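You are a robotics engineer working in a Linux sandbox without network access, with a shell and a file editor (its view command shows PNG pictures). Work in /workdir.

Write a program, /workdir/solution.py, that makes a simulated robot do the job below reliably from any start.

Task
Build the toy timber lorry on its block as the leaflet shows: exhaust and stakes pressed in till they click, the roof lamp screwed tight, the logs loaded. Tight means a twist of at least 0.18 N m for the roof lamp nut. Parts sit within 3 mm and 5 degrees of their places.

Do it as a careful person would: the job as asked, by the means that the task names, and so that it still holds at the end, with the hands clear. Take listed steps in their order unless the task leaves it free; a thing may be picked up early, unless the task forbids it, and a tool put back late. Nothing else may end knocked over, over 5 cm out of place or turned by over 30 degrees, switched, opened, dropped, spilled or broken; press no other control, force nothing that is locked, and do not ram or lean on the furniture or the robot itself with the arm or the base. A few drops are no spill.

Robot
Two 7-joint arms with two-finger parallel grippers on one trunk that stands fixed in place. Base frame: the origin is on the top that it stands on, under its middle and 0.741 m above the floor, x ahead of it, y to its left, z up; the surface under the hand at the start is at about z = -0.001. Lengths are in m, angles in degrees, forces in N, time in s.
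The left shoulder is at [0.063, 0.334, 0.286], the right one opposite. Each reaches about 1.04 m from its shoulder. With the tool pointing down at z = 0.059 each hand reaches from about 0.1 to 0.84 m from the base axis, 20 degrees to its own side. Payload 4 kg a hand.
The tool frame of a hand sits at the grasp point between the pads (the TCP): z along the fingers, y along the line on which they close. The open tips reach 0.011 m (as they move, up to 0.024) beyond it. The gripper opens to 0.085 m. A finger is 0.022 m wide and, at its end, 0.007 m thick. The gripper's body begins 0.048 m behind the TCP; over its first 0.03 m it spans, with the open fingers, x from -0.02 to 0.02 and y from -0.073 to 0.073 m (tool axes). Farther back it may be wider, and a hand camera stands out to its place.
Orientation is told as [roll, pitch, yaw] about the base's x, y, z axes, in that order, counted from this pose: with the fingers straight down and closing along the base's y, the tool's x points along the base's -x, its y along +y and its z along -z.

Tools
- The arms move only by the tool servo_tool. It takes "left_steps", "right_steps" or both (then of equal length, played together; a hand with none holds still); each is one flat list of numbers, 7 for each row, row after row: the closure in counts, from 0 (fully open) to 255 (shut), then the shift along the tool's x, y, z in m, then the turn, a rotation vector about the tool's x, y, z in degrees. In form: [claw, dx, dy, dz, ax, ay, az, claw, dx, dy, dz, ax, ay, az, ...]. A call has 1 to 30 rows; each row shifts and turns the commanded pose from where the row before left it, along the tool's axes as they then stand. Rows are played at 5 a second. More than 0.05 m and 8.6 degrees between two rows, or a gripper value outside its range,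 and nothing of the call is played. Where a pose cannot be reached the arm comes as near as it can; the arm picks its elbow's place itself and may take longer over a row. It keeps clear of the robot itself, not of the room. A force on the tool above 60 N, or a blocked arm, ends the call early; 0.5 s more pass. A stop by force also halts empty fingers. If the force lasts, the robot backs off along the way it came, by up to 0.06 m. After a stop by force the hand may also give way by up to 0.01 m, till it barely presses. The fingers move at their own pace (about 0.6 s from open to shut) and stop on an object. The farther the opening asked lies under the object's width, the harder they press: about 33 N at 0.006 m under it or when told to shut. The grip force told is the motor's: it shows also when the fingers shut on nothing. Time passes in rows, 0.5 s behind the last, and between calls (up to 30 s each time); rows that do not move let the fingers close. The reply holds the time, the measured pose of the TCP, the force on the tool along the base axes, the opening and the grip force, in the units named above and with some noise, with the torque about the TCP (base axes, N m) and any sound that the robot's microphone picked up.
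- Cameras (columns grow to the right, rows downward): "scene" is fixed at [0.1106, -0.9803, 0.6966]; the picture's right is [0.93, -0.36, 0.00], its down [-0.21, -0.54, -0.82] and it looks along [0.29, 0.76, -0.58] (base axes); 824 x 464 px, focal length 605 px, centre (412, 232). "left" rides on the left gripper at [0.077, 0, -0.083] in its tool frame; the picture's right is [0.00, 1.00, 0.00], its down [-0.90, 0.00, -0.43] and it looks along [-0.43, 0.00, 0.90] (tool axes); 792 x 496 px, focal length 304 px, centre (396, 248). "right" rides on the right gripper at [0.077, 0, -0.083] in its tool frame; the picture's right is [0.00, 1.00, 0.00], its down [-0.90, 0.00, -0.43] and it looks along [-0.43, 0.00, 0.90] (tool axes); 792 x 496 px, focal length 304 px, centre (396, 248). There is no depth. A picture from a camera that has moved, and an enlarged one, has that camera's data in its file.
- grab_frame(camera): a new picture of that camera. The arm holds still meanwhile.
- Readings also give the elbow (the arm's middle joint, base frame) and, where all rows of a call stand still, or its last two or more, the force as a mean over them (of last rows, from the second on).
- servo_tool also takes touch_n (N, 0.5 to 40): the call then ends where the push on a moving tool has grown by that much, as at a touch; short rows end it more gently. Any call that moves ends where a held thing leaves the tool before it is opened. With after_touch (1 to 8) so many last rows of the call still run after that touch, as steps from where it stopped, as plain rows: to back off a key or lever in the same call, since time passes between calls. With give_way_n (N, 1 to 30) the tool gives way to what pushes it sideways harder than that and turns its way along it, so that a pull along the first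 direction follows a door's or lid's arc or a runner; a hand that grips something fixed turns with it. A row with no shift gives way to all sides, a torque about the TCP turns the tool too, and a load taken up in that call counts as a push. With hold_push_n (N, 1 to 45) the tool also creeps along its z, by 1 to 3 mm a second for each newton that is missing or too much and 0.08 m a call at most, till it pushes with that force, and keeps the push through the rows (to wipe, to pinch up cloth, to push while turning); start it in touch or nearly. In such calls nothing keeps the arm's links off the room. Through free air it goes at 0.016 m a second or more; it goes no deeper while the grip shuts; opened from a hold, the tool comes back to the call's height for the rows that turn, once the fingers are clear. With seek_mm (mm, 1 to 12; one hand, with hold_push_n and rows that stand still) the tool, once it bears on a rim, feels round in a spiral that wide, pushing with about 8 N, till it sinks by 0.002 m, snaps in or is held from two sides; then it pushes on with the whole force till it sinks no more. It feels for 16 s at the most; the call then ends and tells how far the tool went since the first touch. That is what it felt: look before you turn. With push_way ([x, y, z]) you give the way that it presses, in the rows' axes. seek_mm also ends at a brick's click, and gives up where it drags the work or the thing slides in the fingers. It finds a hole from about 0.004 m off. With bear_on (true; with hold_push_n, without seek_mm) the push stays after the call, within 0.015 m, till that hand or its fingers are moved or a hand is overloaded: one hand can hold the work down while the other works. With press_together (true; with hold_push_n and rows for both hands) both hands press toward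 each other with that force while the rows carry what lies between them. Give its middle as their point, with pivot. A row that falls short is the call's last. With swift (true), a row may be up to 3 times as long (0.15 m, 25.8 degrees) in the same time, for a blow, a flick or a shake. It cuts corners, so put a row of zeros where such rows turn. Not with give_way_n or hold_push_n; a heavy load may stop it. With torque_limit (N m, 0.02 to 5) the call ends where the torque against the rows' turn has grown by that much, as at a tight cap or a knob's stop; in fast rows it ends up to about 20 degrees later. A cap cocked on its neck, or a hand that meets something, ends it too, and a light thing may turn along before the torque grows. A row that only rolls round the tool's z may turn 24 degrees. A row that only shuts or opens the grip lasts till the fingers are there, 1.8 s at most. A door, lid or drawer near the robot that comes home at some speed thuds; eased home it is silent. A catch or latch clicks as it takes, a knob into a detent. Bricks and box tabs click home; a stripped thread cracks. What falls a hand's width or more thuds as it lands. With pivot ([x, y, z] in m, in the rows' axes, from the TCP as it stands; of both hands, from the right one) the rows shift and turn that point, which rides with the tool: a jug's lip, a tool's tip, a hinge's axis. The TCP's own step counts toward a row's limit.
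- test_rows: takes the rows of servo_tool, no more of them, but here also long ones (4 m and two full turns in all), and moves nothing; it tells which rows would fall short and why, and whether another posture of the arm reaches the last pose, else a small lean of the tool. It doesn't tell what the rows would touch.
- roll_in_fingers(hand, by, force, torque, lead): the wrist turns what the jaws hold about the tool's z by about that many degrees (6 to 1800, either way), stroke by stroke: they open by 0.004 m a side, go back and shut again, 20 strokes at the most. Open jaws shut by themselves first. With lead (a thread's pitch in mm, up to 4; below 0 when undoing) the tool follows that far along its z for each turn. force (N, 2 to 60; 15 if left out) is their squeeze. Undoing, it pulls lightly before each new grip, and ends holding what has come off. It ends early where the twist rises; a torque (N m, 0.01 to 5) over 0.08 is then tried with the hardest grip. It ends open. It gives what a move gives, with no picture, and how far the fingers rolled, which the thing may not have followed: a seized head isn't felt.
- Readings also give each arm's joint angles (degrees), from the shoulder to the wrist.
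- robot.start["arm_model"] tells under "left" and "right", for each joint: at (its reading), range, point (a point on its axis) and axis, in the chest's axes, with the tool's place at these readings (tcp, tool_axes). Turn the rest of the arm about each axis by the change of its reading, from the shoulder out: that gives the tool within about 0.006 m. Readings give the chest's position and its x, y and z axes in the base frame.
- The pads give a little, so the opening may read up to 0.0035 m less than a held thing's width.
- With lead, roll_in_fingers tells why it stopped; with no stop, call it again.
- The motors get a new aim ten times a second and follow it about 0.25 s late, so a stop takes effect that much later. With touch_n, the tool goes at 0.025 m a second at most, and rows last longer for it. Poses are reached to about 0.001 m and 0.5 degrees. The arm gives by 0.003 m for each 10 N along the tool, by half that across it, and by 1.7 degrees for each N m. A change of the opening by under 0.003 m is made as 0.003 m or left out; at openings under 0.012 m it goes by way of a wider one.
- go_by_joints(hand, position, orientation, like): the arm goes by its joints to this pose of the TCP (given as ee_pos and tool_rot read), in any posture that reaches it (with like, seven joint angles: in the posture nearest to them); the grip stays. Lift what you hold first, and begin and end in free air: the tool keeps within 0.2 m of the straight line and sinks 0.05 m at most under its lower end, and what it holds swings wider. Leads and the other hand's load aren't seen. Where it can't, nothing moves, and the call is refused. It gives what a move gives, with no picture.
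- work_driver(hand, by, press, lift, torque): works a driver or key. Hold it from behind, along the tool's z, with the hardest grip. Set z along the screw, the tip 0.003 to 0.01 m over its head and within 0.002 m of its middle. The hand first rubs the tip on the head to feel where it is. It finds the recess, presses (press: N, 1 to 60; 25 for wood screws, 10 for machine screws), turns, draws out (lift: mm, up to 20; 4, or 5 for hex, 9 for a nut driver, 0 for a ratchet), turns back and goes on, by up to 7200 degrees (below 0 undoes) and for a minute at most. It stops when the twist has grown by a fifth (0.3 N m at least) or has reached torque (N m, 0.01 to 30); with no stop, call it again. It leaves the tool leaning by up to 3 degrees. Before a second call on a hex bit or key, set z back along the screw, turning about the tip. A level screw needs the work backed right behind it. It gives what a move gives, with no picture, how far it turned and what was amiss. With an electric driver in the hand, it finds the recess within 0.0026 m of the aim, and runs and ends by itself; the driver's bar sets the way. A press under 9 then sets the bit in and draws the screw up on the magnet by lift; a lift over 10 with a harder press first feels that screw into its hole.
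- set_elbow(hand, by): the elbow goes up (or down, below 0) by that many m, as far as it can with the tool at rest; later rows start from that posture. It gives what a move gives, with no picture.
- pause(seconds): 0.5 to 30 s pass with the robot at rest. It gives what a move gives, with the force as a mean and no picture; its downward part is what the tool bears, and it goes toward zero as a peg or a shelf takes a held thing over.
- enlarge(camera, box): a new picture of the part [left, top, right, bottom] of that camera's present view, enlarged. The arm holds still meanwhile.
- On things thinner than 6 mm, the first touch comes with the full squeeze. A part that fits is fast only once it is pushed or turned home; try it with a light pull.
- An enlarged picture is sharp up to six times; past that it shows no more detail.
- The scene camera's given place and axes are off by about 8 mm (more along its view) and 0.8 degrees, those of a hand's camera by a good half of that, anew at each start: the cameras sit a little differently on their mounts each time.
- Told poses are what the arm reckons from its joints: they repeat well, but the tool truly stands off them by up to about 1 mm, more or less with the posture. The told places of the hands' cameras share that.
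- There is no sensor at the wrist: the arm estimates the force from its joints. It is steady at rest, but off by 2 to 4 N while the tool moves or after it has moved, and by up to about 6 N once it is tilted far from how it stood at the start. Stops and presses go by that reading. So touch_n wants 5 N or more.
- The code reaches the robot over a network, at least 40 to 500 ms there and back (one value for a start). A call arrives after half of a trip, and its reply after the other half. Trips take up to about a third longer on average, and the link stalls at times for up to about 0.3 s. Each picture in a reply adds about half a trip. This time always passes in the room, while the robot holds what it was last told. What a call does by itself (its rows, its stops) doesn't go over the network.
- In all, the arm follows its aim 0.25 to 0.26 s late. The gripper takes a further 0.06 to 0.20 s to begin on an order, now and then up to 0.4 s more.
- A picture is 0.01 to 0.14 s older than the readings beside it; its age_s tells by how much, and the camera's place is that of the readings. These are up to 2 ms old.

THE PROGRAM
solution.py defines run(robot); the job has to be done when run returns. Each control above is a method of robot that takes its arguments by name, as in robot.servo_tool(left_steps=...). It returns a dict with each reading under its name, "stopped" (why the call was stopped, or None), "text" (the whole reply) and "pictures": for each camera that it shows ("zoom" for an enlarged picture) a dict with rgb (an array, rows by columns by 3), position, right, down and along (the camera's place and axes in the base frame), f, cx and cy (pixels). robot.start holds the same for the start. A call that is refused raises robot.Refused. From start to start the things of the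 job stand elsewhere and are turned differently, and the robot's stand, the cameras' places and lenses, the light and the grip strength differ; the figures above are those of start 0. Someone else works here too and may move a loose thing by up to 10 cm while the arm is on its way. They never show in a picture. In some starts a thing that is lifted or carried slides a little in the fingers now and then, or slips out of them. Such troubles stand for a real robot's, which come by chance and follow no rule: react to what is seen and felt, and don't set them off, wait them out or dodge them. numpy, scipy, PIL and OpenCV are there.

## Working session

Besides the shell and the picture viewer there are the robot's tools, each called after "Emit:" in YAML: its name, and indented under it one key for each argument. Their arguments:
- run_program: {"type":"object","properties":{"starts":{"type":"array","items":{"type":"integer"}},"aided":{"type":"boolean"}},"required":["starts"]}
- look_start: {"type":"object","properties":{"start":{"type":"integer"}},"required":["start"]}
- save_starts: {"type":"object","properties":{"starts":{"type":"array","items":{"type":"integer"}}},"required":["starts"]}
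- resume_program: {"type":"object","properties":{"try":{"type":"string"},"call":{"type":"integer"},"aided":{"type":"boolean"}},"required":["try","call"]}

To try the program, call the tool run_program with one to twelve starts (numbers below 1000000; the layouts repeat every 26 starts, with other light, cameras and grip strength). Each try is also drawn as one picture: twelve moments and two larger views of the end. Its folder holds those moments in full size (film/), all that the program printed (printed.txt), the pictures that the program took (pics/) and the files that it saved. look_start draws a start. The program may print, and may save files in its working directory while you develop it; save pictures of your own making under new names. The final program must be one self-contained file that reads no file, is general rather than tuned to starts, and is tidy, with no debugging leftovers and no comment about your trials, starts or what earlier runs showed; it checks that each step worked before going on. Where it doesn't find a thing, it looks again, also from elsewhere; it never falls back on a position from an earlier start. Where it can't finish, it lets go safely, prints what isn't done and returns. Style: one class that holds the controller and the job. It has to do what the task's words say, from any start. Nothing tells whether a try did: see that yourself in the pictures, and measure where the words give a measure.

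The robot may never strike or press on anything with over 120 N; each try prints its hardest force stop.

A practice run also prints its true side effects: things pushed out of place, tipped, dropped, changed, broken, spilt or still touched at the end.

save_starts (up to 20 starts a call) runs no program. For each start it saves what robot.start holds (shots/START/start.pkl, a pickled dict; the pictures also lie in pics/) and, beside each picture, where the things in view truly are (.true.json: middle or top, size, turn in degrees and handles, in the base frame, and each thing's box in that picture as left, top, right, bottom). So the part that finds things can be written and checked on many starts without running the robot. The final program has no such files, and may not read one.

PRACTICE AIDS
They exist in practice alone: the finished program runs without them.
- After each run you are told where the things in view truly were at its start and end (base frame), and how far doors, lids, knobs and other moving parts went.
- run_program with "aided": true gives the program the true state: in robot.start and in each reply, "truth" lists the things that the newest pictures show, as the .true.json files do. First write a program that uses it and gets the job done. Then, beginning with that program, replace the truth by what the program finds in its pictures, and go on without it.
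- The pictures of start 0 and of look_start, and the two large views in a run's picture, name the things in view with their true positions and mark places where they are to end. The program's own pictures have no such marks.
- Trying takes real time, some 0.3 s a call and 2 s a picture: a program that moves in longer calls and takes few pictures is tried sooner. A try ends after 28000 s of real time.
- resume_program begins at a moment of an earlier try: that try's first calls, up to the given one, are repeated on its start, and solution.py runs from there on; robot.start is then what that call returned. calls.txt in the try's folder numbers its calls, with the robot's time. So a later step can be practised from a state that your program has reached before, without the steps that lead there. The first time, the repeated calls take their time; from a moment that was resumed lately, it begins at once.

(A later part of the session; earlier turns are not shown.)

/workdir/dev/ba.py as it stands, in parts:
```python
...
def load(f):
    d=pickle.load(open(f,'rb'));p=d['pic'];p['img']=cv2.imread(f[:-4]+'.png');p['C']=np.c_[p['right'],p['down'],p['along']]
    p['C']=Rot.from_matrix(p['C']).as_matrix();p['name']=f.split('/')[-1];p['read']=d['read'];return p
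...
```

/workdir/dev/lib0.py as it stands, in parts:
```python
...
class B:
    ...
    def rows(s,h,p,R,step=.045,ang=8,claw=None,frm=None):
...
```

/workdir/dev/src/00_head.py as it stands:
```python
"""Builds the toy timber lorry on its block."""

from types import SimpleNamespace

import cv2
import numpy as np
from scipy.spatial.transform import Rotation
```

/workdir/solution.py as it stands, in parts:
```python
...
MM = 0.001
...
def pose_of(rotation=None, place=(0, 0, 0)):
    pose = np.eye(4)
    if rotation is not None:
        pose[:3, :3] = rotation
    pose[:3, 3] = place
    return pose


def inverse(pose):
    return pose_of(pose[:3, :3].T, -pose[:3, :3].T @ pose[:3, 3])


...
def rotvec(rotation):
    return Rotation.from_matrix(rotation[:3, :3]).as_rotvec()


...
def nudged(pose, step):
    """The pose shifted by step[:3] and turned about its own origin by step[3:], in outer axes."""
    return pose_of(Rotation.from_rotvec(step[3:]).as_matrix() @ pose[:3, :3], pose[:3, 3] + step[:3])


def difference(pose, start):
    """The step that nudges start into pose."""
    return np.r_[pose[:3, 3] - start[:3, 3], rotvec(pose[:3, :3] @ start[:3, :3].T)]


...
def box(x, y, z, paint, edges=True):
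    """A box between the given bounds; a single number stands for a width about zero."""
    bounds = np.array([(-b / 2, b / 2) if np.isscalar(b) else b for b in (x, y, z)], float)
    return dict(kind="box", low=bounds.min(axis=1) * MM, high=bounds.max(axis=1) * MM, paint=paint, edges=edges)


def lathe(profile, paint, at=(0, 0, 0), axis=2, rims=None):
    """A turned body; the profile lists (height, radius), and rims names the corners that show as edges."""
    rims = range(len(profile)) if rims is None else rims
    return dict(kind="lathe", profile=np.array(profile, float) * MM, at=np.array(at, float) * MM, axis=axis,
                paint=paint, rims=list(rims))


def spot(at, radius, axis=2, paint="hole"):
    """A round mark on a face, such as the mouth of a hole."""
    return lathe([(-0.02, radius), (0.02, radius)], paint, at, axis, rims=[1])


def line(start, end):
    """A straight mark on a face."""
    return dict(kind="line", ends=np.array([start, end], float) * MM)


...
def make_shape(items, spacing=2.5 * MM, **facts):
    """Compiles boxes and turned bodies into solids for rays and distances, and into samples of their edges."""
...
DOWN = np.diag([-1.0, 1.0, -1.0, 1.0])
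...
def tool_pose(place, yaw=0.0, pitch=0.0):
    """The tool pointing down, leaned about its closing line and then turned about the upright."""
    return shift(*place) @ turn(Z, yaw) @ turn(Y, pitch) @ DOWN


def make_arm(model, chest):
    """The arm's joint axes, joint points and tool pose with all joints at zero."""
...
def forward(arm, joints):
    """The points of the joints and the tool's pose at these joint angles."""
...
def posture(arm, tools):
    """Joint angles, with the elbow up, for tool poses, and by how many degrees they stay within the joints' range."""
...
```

```bash
cd /workdir; cat dev/t7.py; cat dev/t4.py; cat dev/dims.py
```

```text
from dims import *
exec(open('src/40_arm.py').read())
MT=pickle.load(open('mounts.pkl','rb'))
def pads(p,w):
    out=[];g=w*500+p.g;tip=np.sqrt(57.15**2-(w*500-5.1)**2)-p.z0;r=tip-p.L
    for s in(1,-1):
        P=lambda x,y,z:(x,s*(g+y+p.k*(z-tip+19)/100),z)
        out+=[box(21,(s*(g+.3),s*(g+6)),(r+.3,tip-1.5),'k',False),line(P(p.x,0,r),P(p.x,0,tip-4)),line(P(p.x,p.t1,r),P(p.x,p.t1,tip-4)),line(P(p.x,p.t2,r),P(p.x,p.t2,tip-4)),
      line(P(p.x-1,0.5,tip-p.d),P(p.x-1,6,tip-p.d)),line(P(p.x,1.8,r),P(p.x,6.2,r)),line(P(-7,0,tip),P(7,0,tip)),line(P(-p.x,0,r+3),P(-p.x,0,tip-4))]
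    return out
par=dict(L=37.5,x=10.9,t1=1.55,t2=6.65,d=1,g=0,z0=32.6,k=0.)
import itertools
for c in(20,170):
    G=[]
    for (s,h),(Mt,Mtrue) in MT.items():
        v=loadv(f'../runs/006_start{s}/fing{h[0]}{c}',[0]*6);v.camera=Mtrue;G.append([np.eye(4),[v]]);print(v.read[h+'_width'],end=' ')
    w=np.mean([g[1][0].read[k[1]+'_width'] for g,k in zip(G,MT)]);print()
    for g,k in zip(G,MT): g[0]=fit(make_shape(pads(SimpleNamespace(**par),w),.6*MM),g[0],g[1],[.002]*3+[.3,1e-4,.3],reach=2*MM)[0]
    p2,im=fitdims(lambda p:pads(p,w),par,['g','z0','d'],G,.8*MM,pp=[1e2]*4+[1e14,1e2])
    print('mean',np.mean([difference(g[0],np.eye(4)) for g in G],0)*[1e3,1e3,1e3,57.3,57.3,57.3],np.std([difference(g[0],np.eye(4)) for g in G],0)*[1e3,1e3,1e3,57.3,57.3,57.3])
    if c==20: sheet(im,4,.6)
from dims import *
ML=[-4.73,5.1,-10.9,0,.05,.25];MR=[-2.0,-.6,-4.2,-.2,-.03,.13]
L4=lambda *n:[loadv('../runs/004_start0/'+a,ML) for a in n];R4=lambda *n:[loadv('../runs/004_start0/'+a,MR) for a in n]
L5=lambda *n:[loadv('../runs/005_start0/'+a,ML) for a in n];R5=lambda *n:[loadv('../runs/005_start0/'+a,MR) for a in n]
def peg(x,z0,h,r,rt,c,paint,y=0): return lathe([(z0,r),(z0+h-c,r),(z0+h,rt)],paint,(x,y,0),rims=[0,2])
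M={}
M['block']=(lambda p:[box(p.L,p.W,(0,p.h1),'g'),box((p.r0,p.r1),p.rw,(p.h1,p.h2),'g'),peg(p.p1,p.h2,p.ph,p.pr,p.pt,p.pc,'s'),peg(p.p2,p.h2,p.ph,p.pr,p.pt,p.pc,'s')],
  dict(L=250,W=110,h1=14,r0=-110,r1=110,rw=38,h2=30,p1=100,p2=-5,ph=9,pr=4,pt=2.6,pc=2),[],shift(.346,-.104,.009)@turn(Z,-89),lambda:L4('block0','block1','block2')+L5('block0','block1','block2','block3'))
M['frame']=(lambda p:[box(p.L,p.W,(0,p.h1),'w')]+[box(x,p.W,(p.h1,p.h2),'w') for x in((-p.L/2,p.s3-p.sw/2),(p.s3+p.sw/2,p.s2-p.sw/2),(p.s2+p.sw/2,p.s1-p.sw/2),(p.s1+p.sw/2,p.L/2))]+[peg(p.p,p.h2,p.ph,p.pr,p.pt,p.pc,'w'),peg(p.b,p.h2,p.bh,p.br,p.bt,p.bc,'s')],
  dict(L=224,W=40,h1=11,h2=21,s1=71.5,s2=-29.5,s3=-81.5,sw=9,p=-56,ph=9,pr=4,pt=2.6,pc=2,b=50.5,bh=78,br=4,bt=2.8,bc=1.5),[],shift(.488,-.075,.009)@turn(Z,98),lambda:L4('frame0','frame1','frame2')+L5('frame0','frame1','frame3'))
M['deck']=(lambda p:[box(p.L,p.W,(0,p.h),'c')]+[peg(x,p.h,p.ph,p.pr,p.pt,p.pc,'w') for x in(p.p1,p.p2,p.p3)]+[spot((p.b,0,p.h),p.br),spot((p.q,0,p.h),p.qr),spot((p.ex,p.ey,p.h),p.er)]+[spot((x,y,p.h),p.sr) for x in(p.s1,p.s2) for y in(p.sy,-p.sy)],
  dict(L=240,W=58,h=12,p1=107,p2=87,p3=31,ph=9,pr=4,pt=2.6,pc=2,b=50.5,br=4.5,q=-56,qr=4.5,ex=9,ey=-19,er=4.5,s1=-20,s2=-94,sy=22.5,sr=3.5),[],shift(.197,-.305,-.001)@turn(Z,-92),lambda:R4('deckr0','deckr1','deckr2')+R5('deck0','deck2','deck3'))
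M['cab']=(lambda p:[box((p.x0,p.x1),p.W,(0,p.h1),'r'),box(p.RL,p.RW,(p.h1,p.h2),'c'),spot((p.b,0,p.h2),p.br),box((p.w0,p.w1),p.W+.4,(p.wz0,p.wz1),'k'),box((p.x1-1,p.x1+.2),p.fw,(p.fz0,p.fz1),'k')],
  dict(x0=-26,x1=26,W=56,h1=48,RL=53,RW=57,h2=54,b=4.5,br=4.5,w0=-6,w1=20,wz0=27,wz1=44,fw=46,fz0=29,fz1=44),[],shift(.308,.321,.009)@turn(Z,117),lambda:L4('cab1','cab2','cab3')+L5('cab0','cab1','cab2','cab3'))
M['bonnet']=(lambda p:[box(p.L,p.W,(0,p.h),'r'),box((p.L/2,p.L/2+p.gt),p.gw,(p.g0,p.g1),'s')]+[lathe([(p.L/2,p.lr),(p.L/2+p.lt,p.lr2)],'y',(0,y,p.lz),0) for y in(p.ly,-p.ly)],
  dict(L=44,W=44,h=28,gt=.8,gw=26,g0=5,g1=23,lr=3.6,lr2=3,lt=1.2,ly=17.5,lz=17),[],shift(.142,.196,-.001)@turn(Z,103),lambda:L4('bonnet0','bonnet1')+R5('bonnet0','bonnet3'))
def wheel(p):
    out=[lathe([(-p.s0,p.ar),(p.s0,p.ar)],'c',axis=1,rims=[])]
    for s in(1,-1):
        out+=[lathe([(s*p.s0,p.sr),(s*p.w0,p.sr)],'w',axis=1),lathe([(s*p.w0,p.r1),(s*(p.w0+p.c),p.R),(s*(p.w1-p.c),p.R),(s*p.w1,p.r1)],'b',axis=1,rims=[0,3]),lathe([(s*p.w1,p.hr),(s*p.h1,p.hr2)],'w',axis=1,rims=[1])]
    return out
M['wheel']=(wheel,dict(s0=21,ar=4,sr=6.5,w0=31,w1=44,r1=20,c=2,R=23,hr=7,hr2=6.5,h1=45),[],shift(.403,.329,.028)@turn(Z,-8)@turn(X,-8),lambda:L4('wheel0','wheel1')+L5('wheel0','wheel1','wheel2','wheel3'))
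M['nut']=(lambda p:[lathe([(0,p.R),(p.h1,p.R),(p.h2,p.r2),(p.h3,p.r3),(p.h4,p.r4)],'o',rims=[0,1])],dict(R=15,h1=16,h2=20.5,r2=13,h3=23,r3=8,h4=24,r4=2),['h3','r4','h2'],shift(.375,.144,.009),lambda:L4('nut0','nut1','nut2')+L5('nut0','nut1','nut2'))
M['exh']=(lambda p:[lathe([(p.h0,p.r0),(p.h1,p.r0)],'k',rims=[0]),lathe([(p.h1,p.R),(p.h2,p.R),(p.h3,p.r2)],'k'),lathe([(p.h3,p.r2),(76,p.r2)],'k',rims=[1])],dict(h0=10,r0=6,h1=18,R=7,h2=54,h3=56,r2=4.5),[],shift(.463,.225,.011),lambda:L4('exh1','exh2')+L5('exh0','exh2'))
M['stake']=(lambda p:[lathe([(p.h0,p.R),(p.h1,p.R),(50,p.r)],'y',(x*p.d,0,0),rims=[0,2]) for x in(-1.5,-.5,.5,1.5)]+[box(p.L,p.W,(p.z0,p.h0),'k')],dict(h0=10,R=6,h1=48,r=4.5,d=44,L=152,W=20,z0=-2),[],shift(.325,-.351,.011)@turn(Z,-82),lambda:R4('staker0','staker1','staker2')+R5('stake0','stake1','stake2','stake3'))
M['log']=(lambda p:[lathe([(-p.L/2,p.R),(p.L/2,p.R)],'l',axis=0)],dict(L=110,R=8),[],shift(.398,-.34,.017)@turn(Z,-82),lambda:R4('logr0')+R5('log0','log1','log2'))
if __name__=='__main__':
  ims=[]
  for n in sys.argv[1:]:
    b,par,fx,T,vs=M[n];vs=vs();sh=make_shape(b(SimpleNamespace(**par)))
    T,a=fit(sh,T,vs,[.002,.002,.001,1,1,3],reach=4*MM);print(n,'agree',a)
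    par,im=fitdims(b,par,fx,[[T,vs]]);ims+=[im[1],im[-1]] 
  sheet(ims,4,.6)
# parametric models for measuring
import sys,pickle,glob
exec(''.join(open('/workdir/dev/src/'+f).read() for f in('00_head.py','10_geom.py','30_fit.py')))
np.set_printoptions(precision=2,suppress=True,linewidth=170)
def loadv(f,mount):
    d=pickle.load(open(f+'.pkl','rb'));p=dict(d['pic']);p['rgb']=cv2.imread(f+'.png')[:,:,::-1]
    T=pose_of(Rotation.from_matrix(np.c_[p['right'],p['down'],p['along']]).as_matrix(),p['position'])
    m=np.array(mount,float);v=make_view(p,T@nudged(np.eye(4),np.r_[m[:3]*MM,np.radians(m[3:])]));v.raw=p['rgb'];v.read=d['read'];v.told=T;v.name=f;return v
def overlay(v,bodies,others=()):
    im=np.ascontiguousarray(v.raw[:,:,::-1]).copy()
    for sh,T in bodies:
        own,px,n,sc=edge_samples(v,sh,T,others,3000)
        for p in px: cv2.circle(im,tuple(int(round(a*8)) for a in p),7,(255,255,0),-1,cv2.LINE_AA,3)
    return im
def sheet(ims,cols,sc,out='/workdir/dev/m.png'):
    h=max(i.shape[0] for i in ims);w=max(i.shape[1] for i in ims)
    ims=[cv2.copyMakeBorder(i,0,h-i.shape[0],0,w-i.shape[1],0) for i in ims]
    ims=ims+[np.zeros_like(ims[0])]*(-len(ims)%cols)
    M=np.vstack([np.hstack(ims[i:i+cols]) for i in range(0,len(ims),cols)])
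    cv2.imwrite(out,cv2.resize(M,None,fx=sc,fy=sc,interpolation=cv2.INTER_AREA))
def tri(*obs):
    A=np.zeros((3,3));b=np.zeros(3)
    for v,px in obs:
        d=unit(rays_through(v,px));P=np.eye(3)-np.outer(d,d);A+=P;b+=P@v.camera[:3,3]
    return np.linalg.solve(A,b)
def fitdims(build,par,fixed,groups,reach0=2*MM,sig=2.0,pp=[1e2]*6):
    """groups: list of [pose, views]; numeric derivative through nearest-sample matching"""
    from scipy.spatial import cKDTree
    par=dict(par);par0=dict(par);keys=[k for k in par if k not in fixed];K=len(keys)
    items=[(g,v) for g,(T,vs) in enumerate(groups) for v in vs];G=len(groups)
    slack=np.zeros((len(items),3))
    for reach in [reach0]*2+[reach0/2]*3+[.6*MM]*4:
        sh=make_shape(build(SimpleNamespace(**par)),1.5*MM)
        shs=[make_shape(build(SimpleNamespace(**{**par,k:par[k]+.002})),1.5*MM) for k in keys]
        n=K+6*G+3*len(items);A=np.zeros((n,n));b=np.zeros(n);ag=[]
        for i,(g,v) in enumerate(items):
            T=shift(*slack[i])@groups[g][0];f=gather_edges(v,sh,T,reach)
            if f is None: continue
            pts,way,gap,w,vo=pull_of_edges(v,f,T,reach*.3);ag.append(vo.mean())
            J=np.zeros((len(gap),n));eye=apply(inverse(T),v.camera[:3,3])
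            for k,s2 in enumerate(shs):
                o2=outline(s2,eye)[0];d,j=cKDTree(o2).query(f[0]);dv=(o2[j]-f[0])/.002;dv[d>.02*MM]=0
                J[:,k]=((dv@T[:3,:3].T)*way).sum(1)
            J[:,K+6*g:K+6*g+3]=way;J[:,K+6*g+3:K+6*g+6]=np.cross(pts-T[:3,3],way);J[:,K+6*G+3*i:K+6*G+3*i+3]=way
            A+=J.T@(J*w[:,None]);b+=J.T@(w*gap)
        pr=np.r_[[sig**-2]*K,list(pp)*G,[(.15*MM)**-2]*3*len(items)];cur=np.r_[[par[k]-par0[k] for k in keys],[0]*6*G,slack.ravel()]
        A+=np.diag(pr);x=np.linalg.solve(A,b-pr*cur)
        for k,key in enumerate(keys): par[key]+=x[k]
        for g in range(G): groups[g][0]=nudged(groups[g][0],x[K+6*g:K+6*g+6])
        slack+=x[K+6*G:].reshape(-1,3)
    sd=np.sqrt(np.diag(np.linalg.inv(A)))
    print(' '.join(f'{k}={par[k]:.2f}({sd[i]:.2f})' for i,k in enumerate(keys)),'\n agree',np.array(ag),'slack',np.abs(slack).max(1)*1e3)
    for T,_ in groups: print(' pose',T[:3,3]*1e3,Rotation.from_matrix(T[:3,:3]).as_euler('xyz',degrees=True))
    sh=make_shape(build(SimpleNamespace(**par)),1.5*MM)
    return par,[overlay(v,[(sh,shift(*slack[i])@groups[g][0])]) for i,(g,v) in enumerate(items)]
```

View /workdir/start0/pics/000_scene.png

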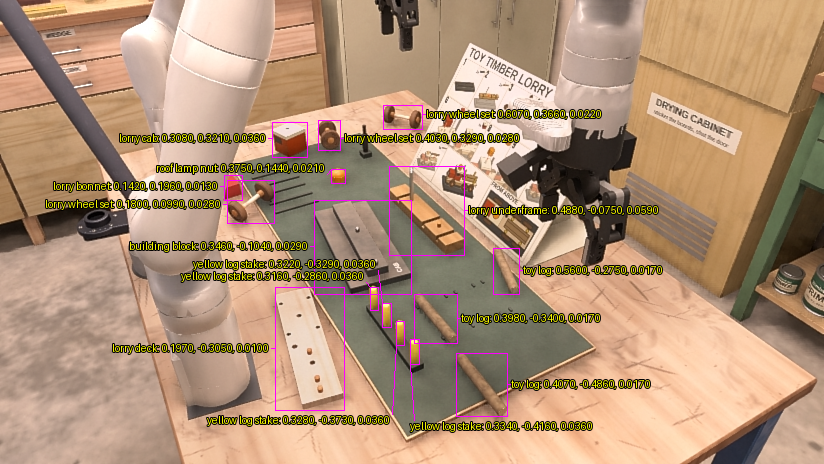

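View /workdir/start0/pics/000_left.png

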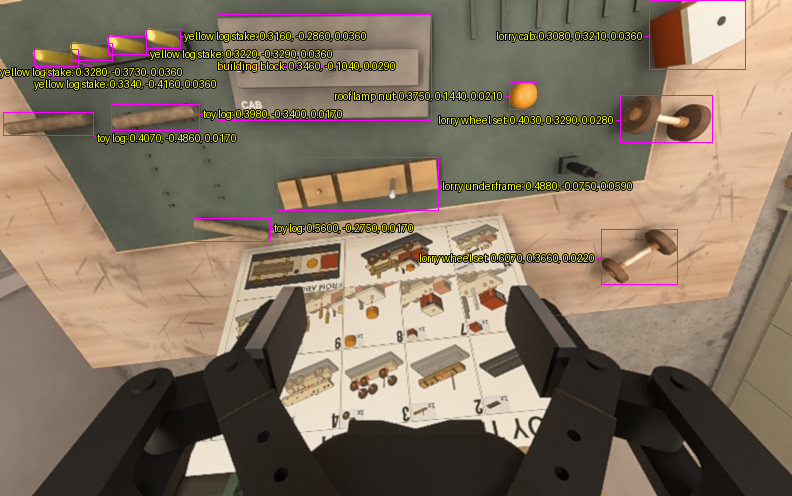

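```bash
cd /workdir; cat dev/lay.py dev/mont.py; ls runs runs/004_start0 runs/006_start1 shots/3 shots/3/pics; python dev/lay.py 0
```

```text
import json,glob,pickle,sys
for s in map(int,sys.argv[1:]):
    seen={}
    for f in sorted(glob.glob(f'shots/{s}/pics/*.true.json')):
        for t in json.load(open(f))['things']:
            seen[(t['name'],tuple(t['centre']))]=t
    d=pickle.load(open(f'shots/{s}/start.pkl','rb'))
    print('== start',s,'L',d['left_ee_pos'],d['left_tool_rot'],'R',d['right_ee_pos'],d['right_tool_rot'],'chest',d['chest position'],'scene',[round(float(x),2) for x in d['pictures']['scene']['position']])
    for k in sorted(seen):
        t=seen[k]; print('  ',t['name'],t['centre'],t['size'],t['yaw'],t['tilt'],t['foot_top_z'],{a:b for a,b in t.items() if a not in('name','centre','size','yaw','tilt','foot_top_z','box')} or '')
import sys, cv2, numpy as np
out=sys.argv[1]; cols=int(sys.argv[2]); sc=float(sys.argv[3]); fs=sys.argv[4:]
ims=[cv2.imread(f) for f in fs]
ims=[cv2.resize(i,None,fx=sc,fy=sc,interpolation=cv2.INTER_AREA if sc<1 else cv2.INTER_CUBIC) for i in ims]
h=max(i.shape[0] for i in ims); w=max(i.shape[1] for i in ims)
rows=(len(ims)+cols-1)//cols
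M=np.zeros((rows*h,cols*w,3),np.uint8)
for k,i in enumerate(ims):
    i=i.copy(); cv2.putText(i,fs[k][-28:],(3,12),0,0.4,(255,0,0),1)
    M[k//cols*h:k//cols*h+i.shape[0],k%cols*w:k%cols*w+i.shape[1]]=i
cv2.imwrite(out,M)
runs:
003_start0
004_start0
005_start0
006_start1
006_start10
006_start11
006_start2

runs/004_start0:
block0.pkl
block0.png
block1.pkl
block1.png
block2.pkl
block2.png
blockr0.pkl
blockr0.png
blockr1.pkl
blockr1.png
bonnet0.pkl
bonnet0.png
bonnet1.pkl
bonnet1.png
bonnet2.pkl
bonnet2.png
cab0.pkl
cab0.png
cab1.pkl
cab1.png
cab2.pkl
cab2.png
cab3.pkl
cab3.png
cal0.pkl
cal0.png
cal1.pkl
cal1.png
cal2.pkl
cal2.png
cal3.pkl
cal3.png
cal4.pkl
cal4.png
cal5.pkl
cal5.png
cal6.pkl
cal6.png
cal7.pkl
cal7.png
cal8.pkl
cal8.png
calls.txt
deckr0.pkl
deckr0.png
deckr1.pkl
deckr1.png
deckr2.pkl
deckr2.png
exh0.pkl
exh0.png
exh1.pkl
exh1.png
exh2.pkl
exh2.png
film
film.png
frame0.pkl
frame0.png
frame1.pkl
frame1.png
frame2.pkl
frame2.png
logr0.pkl
logr0.png
logr1.pkl
logr1.png
nut0.pkl
nut0.png
nut1.pkl
nut1.png
nut2.pkl
nut2.png
pics
printed.txt
solution.py
staker0.pkl
staker0.png
staker1.pkl
staker1.png
staker2.pkl
staker2.png
wheel0.pkl
wheel0.png
wheel1.pkl
wheel1.png
wheel2.pkl
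wheel2.png

runs/006_start1:
call0.pkl
call0.png
call1.pkl
call1.png
call2.pkl
call2.png
call3.pkl
call3.png
call4.pkl
call4.png
call5.pkl
call5.png
call6.pkl
call6.png
call7.pkl
call7.png
calls.txt
calr0.pkl
calr0.png
calr1.pkl
calr1.png
calr2.pkl
calr2.png
calr3.pkl
calr3.png
calr4.pkl
calr4.png
calr5.pkl
calr5.png
calr6.pkl
calr6.png
calr7.pkl
calr7.png
film
film.png
fingl170.pkl
fingl170.png
fingl20.pkl
fingl20.png
fingr170.pkl
fingr170.png
fingr20.pkl
fingr20.png
pics
printed.txt
solution.py

shots/3:
pics
start.pkl

shots/3/pics:
000_left.json
000_left.png
000_left.true.json
000_right.json
000_right.png
000_right.true.json
000_scene.json
000_scene.png
000_scene.true.json
== start 0 L [0.4597, -0.0164, 0.3619] [-0.1, 0.0, 0.0] R [0.4855, -0.5204, 0.2804] [0.0, 0.0, 0.0] chest [-0.0002, -0.0001, 0.2859] scene [0.11, -0.98, 0.7]
   building block [0.346, -0.104, 0.029] [0.25, 0.11, 0.039] 91.0 0 [0.009, 0.048] 
   lorry bonnet [0.142, 0.196, 0.013] [0.045, 0.044, 0.028] -77.0 0 [-0.001, 0.027] 
   lorry cab [0.308, 0.321, 0.036] [0.053, 0.057, 0.054] -63.0 0 [0.009, 0.063] 
   lorry deck [0.197, -0.305, 0.01] [0.24, 0.058, 0.021] 88.0 0 [-0.001, 0.02] 
   lorry underframe [0.488, -0.075, 0.059] [0.224, 0.04, 0.099] -82.0 0 [0.009, 0.108] 
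   lorry wheel set [0.18, 0.099, 0.028] [0.046, 0.09, 0.046] -56.0 8 [-0.001, 0.056] 
   lorry wheel set [0.403, 0.329, 0.028] [0.046, 0.09, 0.046] -8.0 8 [-0.001, 0.056] 
   lorry wheel set [0.607, 0.366, 0.022] [0.046, 0.09, 0.046] 43.0 79 [-0.005, 0.049] 
   roof lamp nut [0.375, 0.144, 0.021] [0.03, 0.03, 0.024] -66.0 0 [0.009, 0.033] 
   toy log [0.398, -0.34, 0.017] [0.11, 0.016, 0.016] -82.0 3 [0.009, 0.026] 
   toy log [0.407, -0.486, 0.017] [0.11, 0.016, 0.016] -83.0 11 [0.008, 0.027] 
   toy log [0.56, -0.275, 0.017] [0.11, 0.016, 0.016] 78.0 11 [0.008, 0.027] 
   yellow log stake [0.316, -0.286, 0.036] [0.012, 0.012, 0.05] -82.0 0 [0.011, 0.061] 
   yellow log stake [0.322, -0.329, 0.036] [0.012, 0.012, 0.05] -82.0 0 [0.011, 0.061] 
   yellow log stake [0.328, -0.373, 0.036] [0.012, 0.012, 0.05] -82.0 0 [0.011, 0.061] 
   yellow log stake [0.334, -0.416, 0.036] [0.012, 0.012, 0.05] -82.0 0 [0.011, 0.061] 
```

```bash
cd /workdir; cat > dev/src/20_parts.py <<'EOF'


# ---------------------------------------------------------------- the kit (x to the cab, z up, origin under the middle)

def peg(x, foot, height, paint, radius=3.9, chamfer=1.5):
    profile = [(foot, radius), (foot + height - chamfer, radius), (foot + height, radius - chamfer)]
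    return lathe(profile, paint, (x, 0, 0), rims=[0, 2])


def wheel(side):
    tyre = [(31.2, 21), (32.9, 23), (42.8, 23), (44.5, 21)]
    return [lathe([(side * h, r) for h, r in profile], paint, axis=1, rims=rims) for profile, paint, rims in
            (([(21, 6.5), (31.2, 6.5)], "wood", [0, 1]), (tyre, "tyre", [0, 3]), ([(44.5, 7.2), (45.7, 7)], "wood", [1]))]


STAKE_HOLES = [(-20, -23), (-20, 23), (-94, -23), (-94, 23)]
DECK_HOLES = [(50, 0, 4.3), (-56, 0, 4.15), (9, -19, 4.45)] + [(x, y, 3.4) for x, y in STAKE_HOLES]

SHAPES = {
    "block": make_shape([box(249.8, 109.4, (0, 14), "grey"), box(220, 37.4, (14, 30), "grey"),
                         peg(100, 30, 9, "steel"), peg(-5, 30, 9, "steel")]),
    "underframe": make_shape([box(224, 40, (0, 11), "wood")]
                             + [box(x, 40, (11, 22), "wood") for x in ((-112, -86.4), (-77.6, -34.4), (-25.6, 67.6), (76.4, 112))]
                             + [peg(-56, 22, 10, "wood"), peg(50, 22, 77, "steel", 4, 1),
                                spot((100, 0, 0), 4.2), spot((-5, 0, 0), 4.2)]),
    "wheel set": make_shape([lathe([(-21, 4), (21, 4)], "cream", axis=1, rims=[])] + wheel(1) + wheel(-1)),
    "deck": make_shape([box(240, 58, (0, 12), "cream")] + [peg(x, 12, 9, "wood") for x in (106, 86, 30)]
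                       + [spot((x, y, z), r) for x, y, r in DECK_HOLES for z in (0, 12)]),
    "exhaust": make_shape([lathe([(0, 3), (1.2, 4.2), (10, 4.2), (10, 6), (18.8, 6), (18.8, 7), (54, 7), (56, 4.5), (76, 4.5)],
                                 "black", rims=[0, 3, 5, 6, 8])]),
    "bonnet": make_shape([box(43.9, 43.9, (0, 27.8), "red"), box((21.9, 22.9), 26, (4.5, 23), "steel")]
                         + [lathe([(21.9, 3.5), (23.5, 3.2)], "yellow", (0, y, 16.5), 0, [0]) for y in (-17.6, 17.6)]
                         + [spot((x, 0, 0), 4.2) for x in (-10, 10)]),
    "cab": make_shape([box((-26.5, 25.4), 56, (0, 46), "red"), box(53.3, 57.2, (46, 54), "cream"),
                       box((-6.5, 19.7), 56.4, (25.6, 43), "glass"), box((24.4, 25.7), 46, (30.4, 43), "glass"),
                       spot((4.5, 0, 54), 4.35), spot((4.5, 0, 0), 4.35), spot((-15.5, 0, 0), 4.2)]),
    "nut": make_shape([lathe([(0, 15), (13.6, 15), (20.5, 13.5), (23, 8), (24, 2)], "orange", rims=[0]),
                       spot((0, 0, 0), 4.3)]),
    "stake": make_shape([lathe([(0, 2.2), (1, 3.2), (10, 3.2), (10, 6), (48, 6), (50, 4.5)], "yellow", rims=[0, 3, 5])]),
    "log": make_shape([lathe([(-55, 8.15), (55, 8.15)], "bark", axis=0)]),
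}


def finger_reach(width):
    """How far the fingertips stand beyond the TCP at this opening."""
    return np.sqrt((57.15 * MM) ** 2 - (width / 2 - 5.1 * MM) ** 2) - 32.1 * MM


def pads_shape(width):
    """The edges of the two finger pads as the hand's camera sees them."""
    gap, tip = width / 2 / MM, finger_reach(width) / MM
    root, items = tip - 37.4, []
    for side in (-1, 1):
        lines = [((10.94, y, root), (10.94, y, tip - 4)) for y in (0, 1.55, 6.6)]
        lines += [((9.94, 0.5, tip - 1), (9.94, 6, tip - 1)), ((10.94, 1.8, root), (10.94, 6.2, root)),
                  ((-7, 0, tip), (7, 0, tip)), ((-10.94, 0, root + 3), (-10.94, 0, tip - 4))]
        items.append(box(21, (side * (gap + 0.3), side * (gap + 6)), (root + 0.3, tip - 1.5), "black", False))
        items += [line(*[(x, side * (gap + y), z) for x, y, z in ends]) for ends in lines]
    return make_shape(items, 0.6 * MM)
EOF
cat > dev/src/rec.py <<'EOF'

import pickle,time
class B:
    def __init__(s,robot):
        s.r=robot;s.last=robot.start;s.claw={'left':0,'right':0}
        s.arm={h:make_arm(robot.start['arm_model'][h],robot.start['chest position']) for h in s.claw}
        s.log=open('log.txt','w')
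    def p(s,*a): print(*a,file=s.log,flush=True)
    def pose(s,h): return pose_of(Rotation.from_euler('xyz',s.last[h+'_tool_rot'],degrees=True).as_matrix(),s.last[h+'_ee_pos'])@DOWN
    def call(s,name,**k):
        o=getattr(s.r,name)(**k)
        if 'left_ee_pos' in o: s.last=o
        return o
    def follow(s,h,poses):
        at=s.pose(h);rows=[]
        for P in poses:
            d=difference(P,at);n=max(1,int(np.ceil(max(np.linalg.norm(d[:3])/.04,np.degrees(np.linalg.norm(d[3:]))/8))))
            for i in range(n):
                nx=nudged(at,d/n);D=inverse(at)@nx;rows.append([s.claw[h],*D[:3,3],*np.degrees(rotvec(D))]);at=nx
        for i in range(0,len(rows),30):
            o=s.call('servo_tool',**{h+'_steps':np.ravel(rows[i:i+30]).tolist()})
            if o['stopped']: s.p('STOP',o['stopped']);break
        return o
    def sgo(s,h,T):
        q,m=posture(s.arm[h],T);t=s.last['clock'];q0=np.array(s.last[h+'_joint angles'])
        if m<0: s.p('infeasible',q.round(),m);return False
        n=int(max(np.abs(q-q0).max()/7,np.linalg.norm(T[:3,3]-s.pose(h)[:3,3])/.035))+2;P=[];z0=s.pose(h)[2,3]
        for u in np.linspace(0,1,n+1)[1:-1]:
            F=forward(s.arm[h],q0+u*(q-q0))[1];F[2,3]=z0+u*(T[2,3]-z0);P.append(F)
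        o=s.follow(h,P+[T])
        d=difference(s.pose(h),T);s.p(h,'sgo rows',n,'dt %.1f'%(o['clock']-t),'err',(d[:3]*1e3).round(1),np.degrees(d[3:]).round(1),'dq',(np.array(o[h+'_joint angles'])-q).round(),o['stopped'],o['text'].split('clock')[0][:200])
        return True
    def snap(s,h,name,box=None):
        o=s.call('grab_frame',camera=h) if box is None else s.call('enlarge',camera=h,box=[float(x) for x in box])
        pic=o['pictures'][h if box is None else 'zoom']
        cv2.imwrite(name+'.png',pic['rgb'][:,:,::-1])
        pickle.dump({'pic':{k:v for k,v in pic.items() if k!='rgb'},'read':{k:v for k,v in s.last.items() if k!='pictures'},'truth':o.get('truth'),'hand':h},open(name+'.pkl','wb'))
def cam_at(x,y,z,yaw,pitch):
    T=tool_pose([0,0,0],yaw,pitch);T[:3,3]=np.array([x,y,z])-T[:3,:3]@[.077,0,-.083];return T
def run(robot):
    b=B(robot)
    for h,sg in(('left',1),('right',-1)):
        b.claw[h]=20
        T=b.pose(h);T[2,3]=.39;b.follow(h,[T])
    first=sorted((('left',1),('right',-1)),key=lambda a:a[1]*b.pose(a[0])[1,3])
    b.sgo(first[1][0],tool_pose((.27,.62*first[1][1],.39),180+45*first[1][1]))
    for h,sg in first:
        for k,(x,y) in enumerate([(.50,.30),(.17,.12),(.22,.50)]):
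            b.sgo(h,cam_at(x,y*sg,.47,180,10));b.call('pause',seconds=.6)
            b.snap(h,f'{h[0]}{k}a',[0,0,440,275.6]);b.snap(h,f'{h[0]}{k}b',[352,0,792,275.6])
            if k!=1: b.snap(h,f'{h[0]}{k}p',[216,215,576,440])
        b.sgo(h,tool_pose((.27,.62*sg,.39),180+45*sg))
EOF
cat dev/src/{00_head,10_geom,20_parts,30_fit,40_arm,rec}.py > solution.py; python -c "
exec(open('solution.py').read())
for k,s in SHAPES.items(): print(k,len(s.edge),len(s.bulges),len(s.middle))"
```

```text
block 1092 12 6
underframe 780 53 11
wheel set 312 59 11
deck 776 18 21
exhaust 79 46 6
bonnet 312 2 6
cab 588 0 7
nut 52 20 5
stake 43 32 4
log 40 66 1
```

Emit:
run_program:
  starts: [3,7]
  aided: true

```text
start 3: the program ran to its end; ended at 55 s after 34 calls; force stops 0; side effects: none; picture: runs/007_start3/film.png
truly, at the start (base frame, m): building block middle [0.355, 0.157, 0.024], turned -101.0 degrees; lorry underframe middle [0.473, 0.135, 0.054], turned -101.0 degrees; lorry wheel set middle [0.402, 0.336, 0.027], turned 97.0 degrees; lorry wheel set middle [0.443, 0.447, 0.027], turned 178.0 degrees; lorry wheel set middle [0.624, 0.415, 0.017], turned -37.0 degrees; lorry deck middle [0.25, 0.178, 0.015], turned -101.0 degrees; lorry bonnet middle [0.23, 0.413, 0.014], turned -2.0 degrees; lorry cab middle [0.537, 0.507, 0.031], turned -28.0 degrees; toy log middle [0.466, -0.105, 0.012], turned 78.0 degrees; toy log middle [0.348, -0.036, 0.012], turned -119.0 degrees; toy log middle [0.159, -0.16, 0.012], turned -72.0 degrees; roof lamp nut middle [0.321, 0.478, 0.016], turned -135.0 degrees; yellow log stake middle [0.241, -0.009, 0.031], turned -101.0 degrees; yellow log stake middle [0.233, -0.052, 0.031], turned -101.0 degrees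; yellow log stake middle [0.225, -0.096, 0.031], turned -101.0 degrees; yellow log stake middle [0.217, -0.139, 0.031], turned -101.0 degrees
truly, at the end (base frame, m): building block middle [0.355, 0.157, 0.024], turned -101.0 degrees; lorry underframe middle [0.473, 0.135, 0.054], turned -101.0 degrees; lorry wheel set middle [0.402, 0.336, 0.027], turned 97.0 degrees; lorry wheel set middle [0.443, 0.447, 0.027], turned 178.0 degrees; lorry wheel set middle [0.624, 0.415, 0.017], turned -37.0 degrees; lorry deck middle [0.25, 0.178, 0.015], turned -101.0 degrees; lorry bonnet middle [0.23, 0.413, 0.014], turned -2.0 degrees; lorry cab middle [0.537, 0.507, 0.031], turned -28.0 degrees; toy log middle [0.466, -0.105, 0.012], turned 78.0 degrees; toy log middle [0.348, -0.036, 0.012], turned -119.0 degrees; toy log middle [0.159, -0.16, 0.012], turned -72.0 degrees; roof lamp nut middle [0.321, 0.478, 0.016], turned -135.0 degrees; yellow log stake middle [0.241, -0.009, 0.031], turned -101.0 degrees; yellow log stake middle [0.233, -0.052, 0.031], turned -101.0 degrees; yellow log stake middle [0.225, -0.096, 0.031], turned -101.0 degrees; yellow log stake middle [0.217, -0.139, 0.031], turned -101.0 degrees

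start 7: the program ran to its end; ended at 56 s after 34 calls; force stops 0; side effects: none; picture: runs/007_start7/film.png
truly, at the start (base frame, m): building block middle [0.539, -0.094, 0.023], turned 166.0 degrees; lorry underframe middle [0.517, 0.011, 0.053], turned -10.0 degrees; lorry wheel set middle [0.163, -0.23, 0.022], turned -32.0 degrees; lorry wheel set middle [0.139, 0.061, 0.027], turned 10.0 degrees; lorry wheel set middle [0.072, -0.173, 0.022], turned -37.0 degrees; lorry deck middle [0.461, -0.295, 0.01], turned 3.0 degrees; lorry bonnet middle [0.253, -0.004, 0.018], turned -112.0 degrees; lorry cab middle [0.168, -0.047, 0.031], turned 99.0 degrees; toy log middle [0.731, -0.386, 0.002], turned -144.0 degrees; toy log middle [0.865, -0.129, 0.012], turned -51.0 degrees; toy log middle [0.753, -0.12, 0.012], turned 78.0 degrees; yellow log stake middle [0.663, -0.219, 0.031], turned -10.0 degrees; yellow log stake middle [0.707, -0.227, 0.031], turned -10.0 degrees; yellow log stake middle [0.75, -0.235, 0.031], turned -10.0 degrees; yellow log stake middle [0.793, -0.243, 0.031], turned -10.0 degrees; exhaust stack middle [0.225, 0.082, 0.044], turned -10.0 degrees
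truly, at the end (base frame, m): building block middle [0.539, -0.094, 0.023], turned 166.0 degrees; lorry underframe middle [0.517, 0.011, 0.053], turned -10.0 degrees; lorry wheel set middle [0.163, -0.23, 0.022], turned -32.0 degrees; lorry wheel set middle [0.139, 0.061, 0.027], turned 10.0 degrees; lorry wheel set middle [0.072, -0.173, 0.022], turned -37.0 degrees; lorry deck middle [0.461, -0.295, 0.01], turned 3.0 degrees; lorry bonnet middle [0.253, -0.004, 0.018], turned -112.0 degrees; lorry cab middle [0.168, -0.047, 0.031], turned 99.0 degrees; toy log middle [0.731, -0.386, 0.002], turned -144.0 degrees; toy log middle [0.865, -0.129, 0.012], turned -51.0 degrees; toy log middle [0.753, -0.12, 0.012], turned 78.0 degrees; yellow log stake middle [0.663, -0.219, 0.031], turned -10.0 degrees; yellow log stake middle [0.707, -0.227, 0.031], turned -10.0 degrees; yellow log stake middle [0.75, -0.235, 0.031], turned -10.0 degrees; yellow log stake middle [0.793, -0.243, 0.031], turned -10.0 degrees; exhaust stack middle [0.225, 0.082, 0.044], turned -10.0 degrees
```

```bash
cd /workdir; cat runs/007_start3/log.txt runs/007_start7/log.txt; R=runs/007_start7; python dev/mont.py dev/m.png 4 0.5 $R/{l0a,l0b,r0a,r0b,l1a,l1b,r1a,r1b,l2a,l2b,r2a,r2b}.png
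```

```text
left sgo rows 23 dt 5.2 err [-0.1 -0.7 -0.3] [-0.1  0.1 -0.1] dq [22. -0. 25.  1. -2.  0.  3.] None 
right sgo rows 21 dt 9.7 err [ 0.  -0.4 -0.5] [-0.1 -0.2 -0. ] dq [31. -1. 32.  1. -1. -0.  1.] None 
right sgo rows 14 dt 4.0 err [0.4 0.5 2.1] [ 0.3 -0.2  0.1] dq [-21.  -0. -15.  -1.  -4.  -1.   7.] None 
right sgo rows 24 dt 5.8 err [-1.6  0.8  0.2] [ 0.2 -0.2 -0.2] dq [121. -34.  30.   1.  39.  19. -89.] None 
right sgo rows 16 dt 4.4 err [ 0.8 -0.5 -0.1] [-0.1  0.2  0.2] dq [116. -30.  87.   1.  25.   6. -27.] None 
left sgo rows 12 dt 3.2 err [0.1 0.5 0.1] [0.1 0.2 0.1] dq [-4.  0. -4. -0.  0.  0. -0.] None 
left sgo rows 14 dt 4.1 err [-0.8  0.8 -2.2] [ 0.4 -0.3  0.1] dq [-65.  -7. -40.  -1. -14.  -1.  27.] None 
left sgo rows 22 dt 5.5 err [ 0.9 -0.2 -1.8] [-0.4 -0.2 -0.3] dq [ 91. -19.  37.   1.  28.   4. -57.] None 
left sgo rows 11 dt 3.4 err [-0.1  1.3  0.9] [-0.3 -0.   0.1] dq [49.  2. 59.  1. -7.  1.  9.] None 
right sgo rows 25 dt 5.7 err [-0.9  0.2  0. ] [ 0.1 -0.1  0.2] dq [38.  0. 44.  1. -4.  0.  6.] None 
left sgo rows 22 dt 10.0 err [-0.3  0.  -0.3] [ 0.  -0.2  0.2] dq [12. -1. 12.  1. -0. -0.  0.] None 
left sgo rows 14 dt 4.0 err [ 0.1 -0.2  1.5] [-0.2 -0.2  0.2] dq [-45.  -3. -30.  -1.  -9.  -1.  16.] None 
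left sgo rows 23 dt 5.6 err [ 1.  -0.2  1. ] [-0.2  0.2 -0.4] dq [105. -26.  36.   1.  34.  10. -71.] None 
left sgo rows 13 dt 3.8 err [-0.6  0.4  0.6] [ 0.  -0.1  0.3] dq [ 60.   5.  74.   1. -11.   1.  14.] None 
right sgo rows 12 dt 3.1 err [ 0.4  0.5 -0.4] [-0.1  0.2  0.1] dq [13. -0. 13.  0. -0.  0.  1.] None 
right sgo rows 14 dt 4.0 err [ 0.9 -0.  -1.6] [-0.  -0.2  0. ] dq [-41.  -2. -28.  -0.  -8.  -2.  15.] None 
right sgo rows 23 dt 5.6 err [-1.  -0.2  0.1] [ 0.2 -0.3 -0.1] dq [106. -27.  35.   1.  34.  11. -72.] None 
right sgo rows 14 dt 4.2 err [-0.3 -0.1  0.7] [-0.1  0.  -0. ] dq [ 61.   5.  76.   2. -11.   1.  14.] None 
```

View /workdir/dev/m.png

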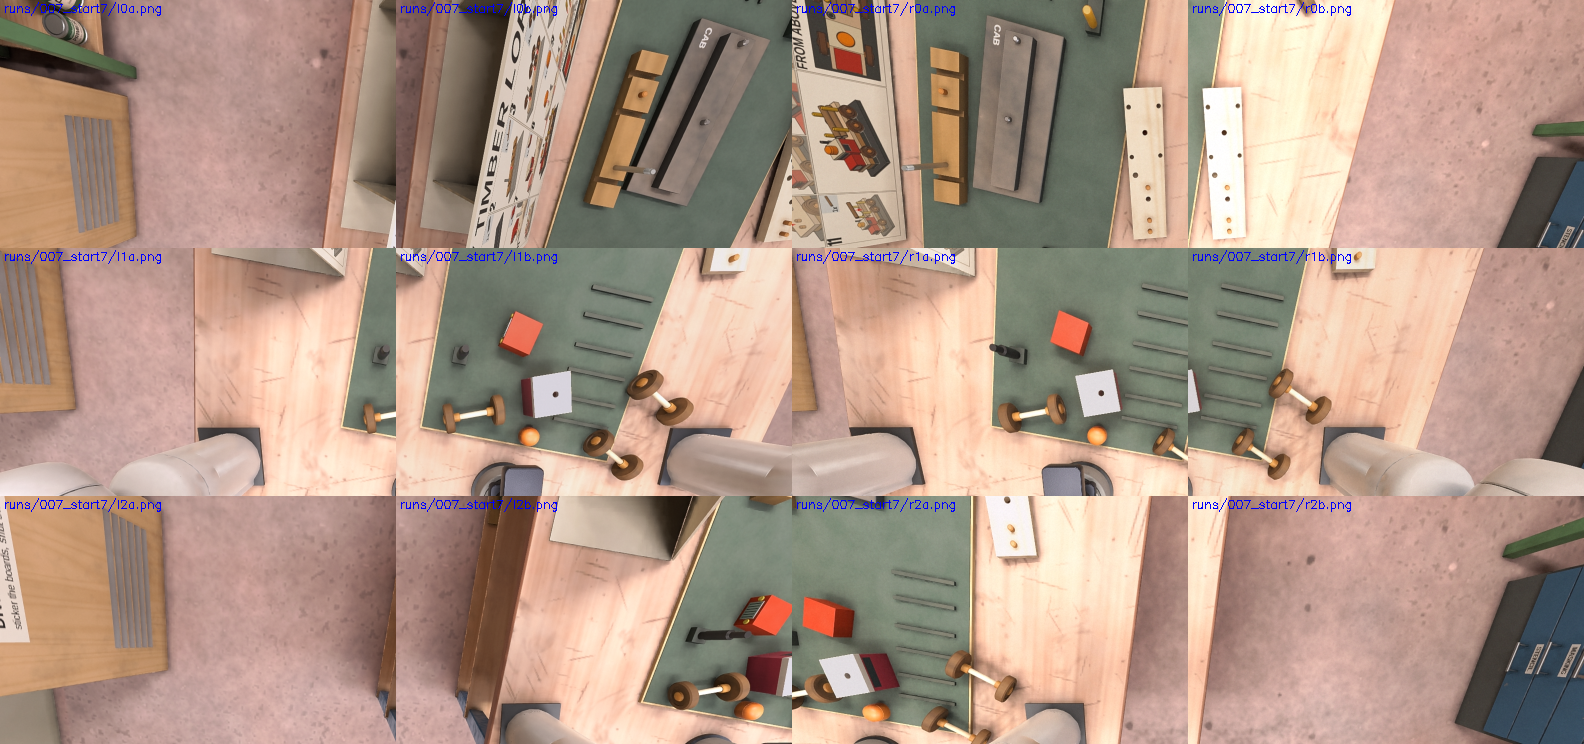

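```bash
cd /workdir; cat > dev/t9.py <<'EOF'
import json,glob,numpy as np,cv2
im=np.full((900,1500,3),255,np.uint8)
col={'building block':(90,90,90),'lorry underframe':(0,140,255),'lorry wheel set':(20,60,110),'lorry deck':(150,200,200),'lorry bonnet':(0,0,255),'lorry cab':(255,0,255),'roof lamp nut':(0,200,255),'exhaust stack':(0,0,0),'yellow log stake':(0,230,230),'toy log':(0,150,0),'timber lorry leaflet':(255,0,0)}
cv2.rectangle(im,(750-420,450-163),(750+420,450+163),(0,120,0),1)
for s in range(26):
    seen={}
    for f in sorted(glob.glob(f'shots/{s}/pics/*.true.json')):
        for t in json.load(open(f))['things']: seen[(t['name'],tuple(t['centre']))]=t
    T=list(seen.values());st=[t for t in T if 'stake' in t['name']];bd=[t for t in T if 'board' in t['name']];ex=[t for t in T if 'exhaust' in t['name']]
    if bd: c=np.array(bd[0]['centre'][:2]);yaw=bd[0]['yaw']
    elif len(st)==4: yaw=st[0]['yaw'];a=np.radians(yaw);R=np.array([[np.cos(a),-np.sin(a)],[np.sin(a),np.cos(a)]]);c=np.mean([t['centre'][:2] for t in st],0)-R@[.251,-.095]
    elif ex: yaw=ex[0]['yaw'];a=np.radians(yaw);R=np.array([[np.cos(a),-np.sin(a)],[np.sin(a),np.cos(a)]]);c=np.array(ex[0]['centre'][:2])-R@[-.3,.122]
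    else: print(s,'?');continue
    a=np.radians(yaw);R=np.array([[np.cos(a),-np.sin(a)],[np.sin(a),np.cos(a)]])
    print(s,c.round(2),yaw,len(T),end=' | ')
    for t in T:
        if t['name'] not in col: continue
        p=R.T@(np.array(t['centre'][:2])-c)*1000;q=(int(750+p[0]),int(450-p[1]))
        cv2.circle(im,q,4,col[t['name']],-1)
        if t['size'][0]>.2:
            d=np.radians(t['yaw']-yaw);v=np.array([np.cos(d),-np.sin(d)])*t['size'][0]*500;cv2.line(im,tuple((q-v).astype(int)),tuple((q+v).astype(int)),col[t['name']],1)
    for b in((.06,.33),(.06,-.33)):
        p=R.T@(np.array(b)-c)*1000;cv2.drawMarker(im,(int(750+p[0]),int(450-p[1])),(200,200,200))
cv2.imwrite('dev/m.png',cv2.resize(im,None,fx=.7,fy=.7,interpolation=cv2.INTER_AREA))
EOF
python dev/t9.py
```

```text
0 [ 0.38 -0.09] -82.0 16 | 1 [0.38 0.01] -97.0 16 | 2 [ 0.35 -0.01] -92.0 16 | 3 [0.37 0.15] -101.0 16 | 4 [ 0.36 -0.18] -75.0 16 | 5 [0.33 0.01] -90.0 16 | 6 [ 0.3  -0.16] -73.0 16 | 7 [ 0.5  -0.09] -10.0 16 | 8 [0.37 0.14] -98.0 16 | 9 [0.36 0.08] -100.0 16 | 10 [ 0.34 -0.17] -83.0 16 | 11 [ 0.35 -0.03] -82.0 16 | 12 [0.37 0.02] -90.0 16 | 13 [ 0.34 -0.09] -82.0 16 | 14 [ 0.37 -0.1 ] -82.0 16 | 15 [0.34 0.04] -84.0 16 | 16 [ 0.35 -0.07] -90.0 16 | 17 [ 0.36 -0.04] -95.0 16 | 18 [0.35 0.02] -89.0 16 | 19 [0.38 0.13] -104.0 16 | 20 [0.37 0.16] -100.0 16 | 21 [ 0.36 -0.13] -78.0 16 | 22 [ 0.33 -0.01] -84.0 16 | 23 [0.34 0.05] -94.0 16 | 24 [0.35 0.03] -91.0 16 | 25 [ 0.36 -0.04] -102.0 16 | 
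```

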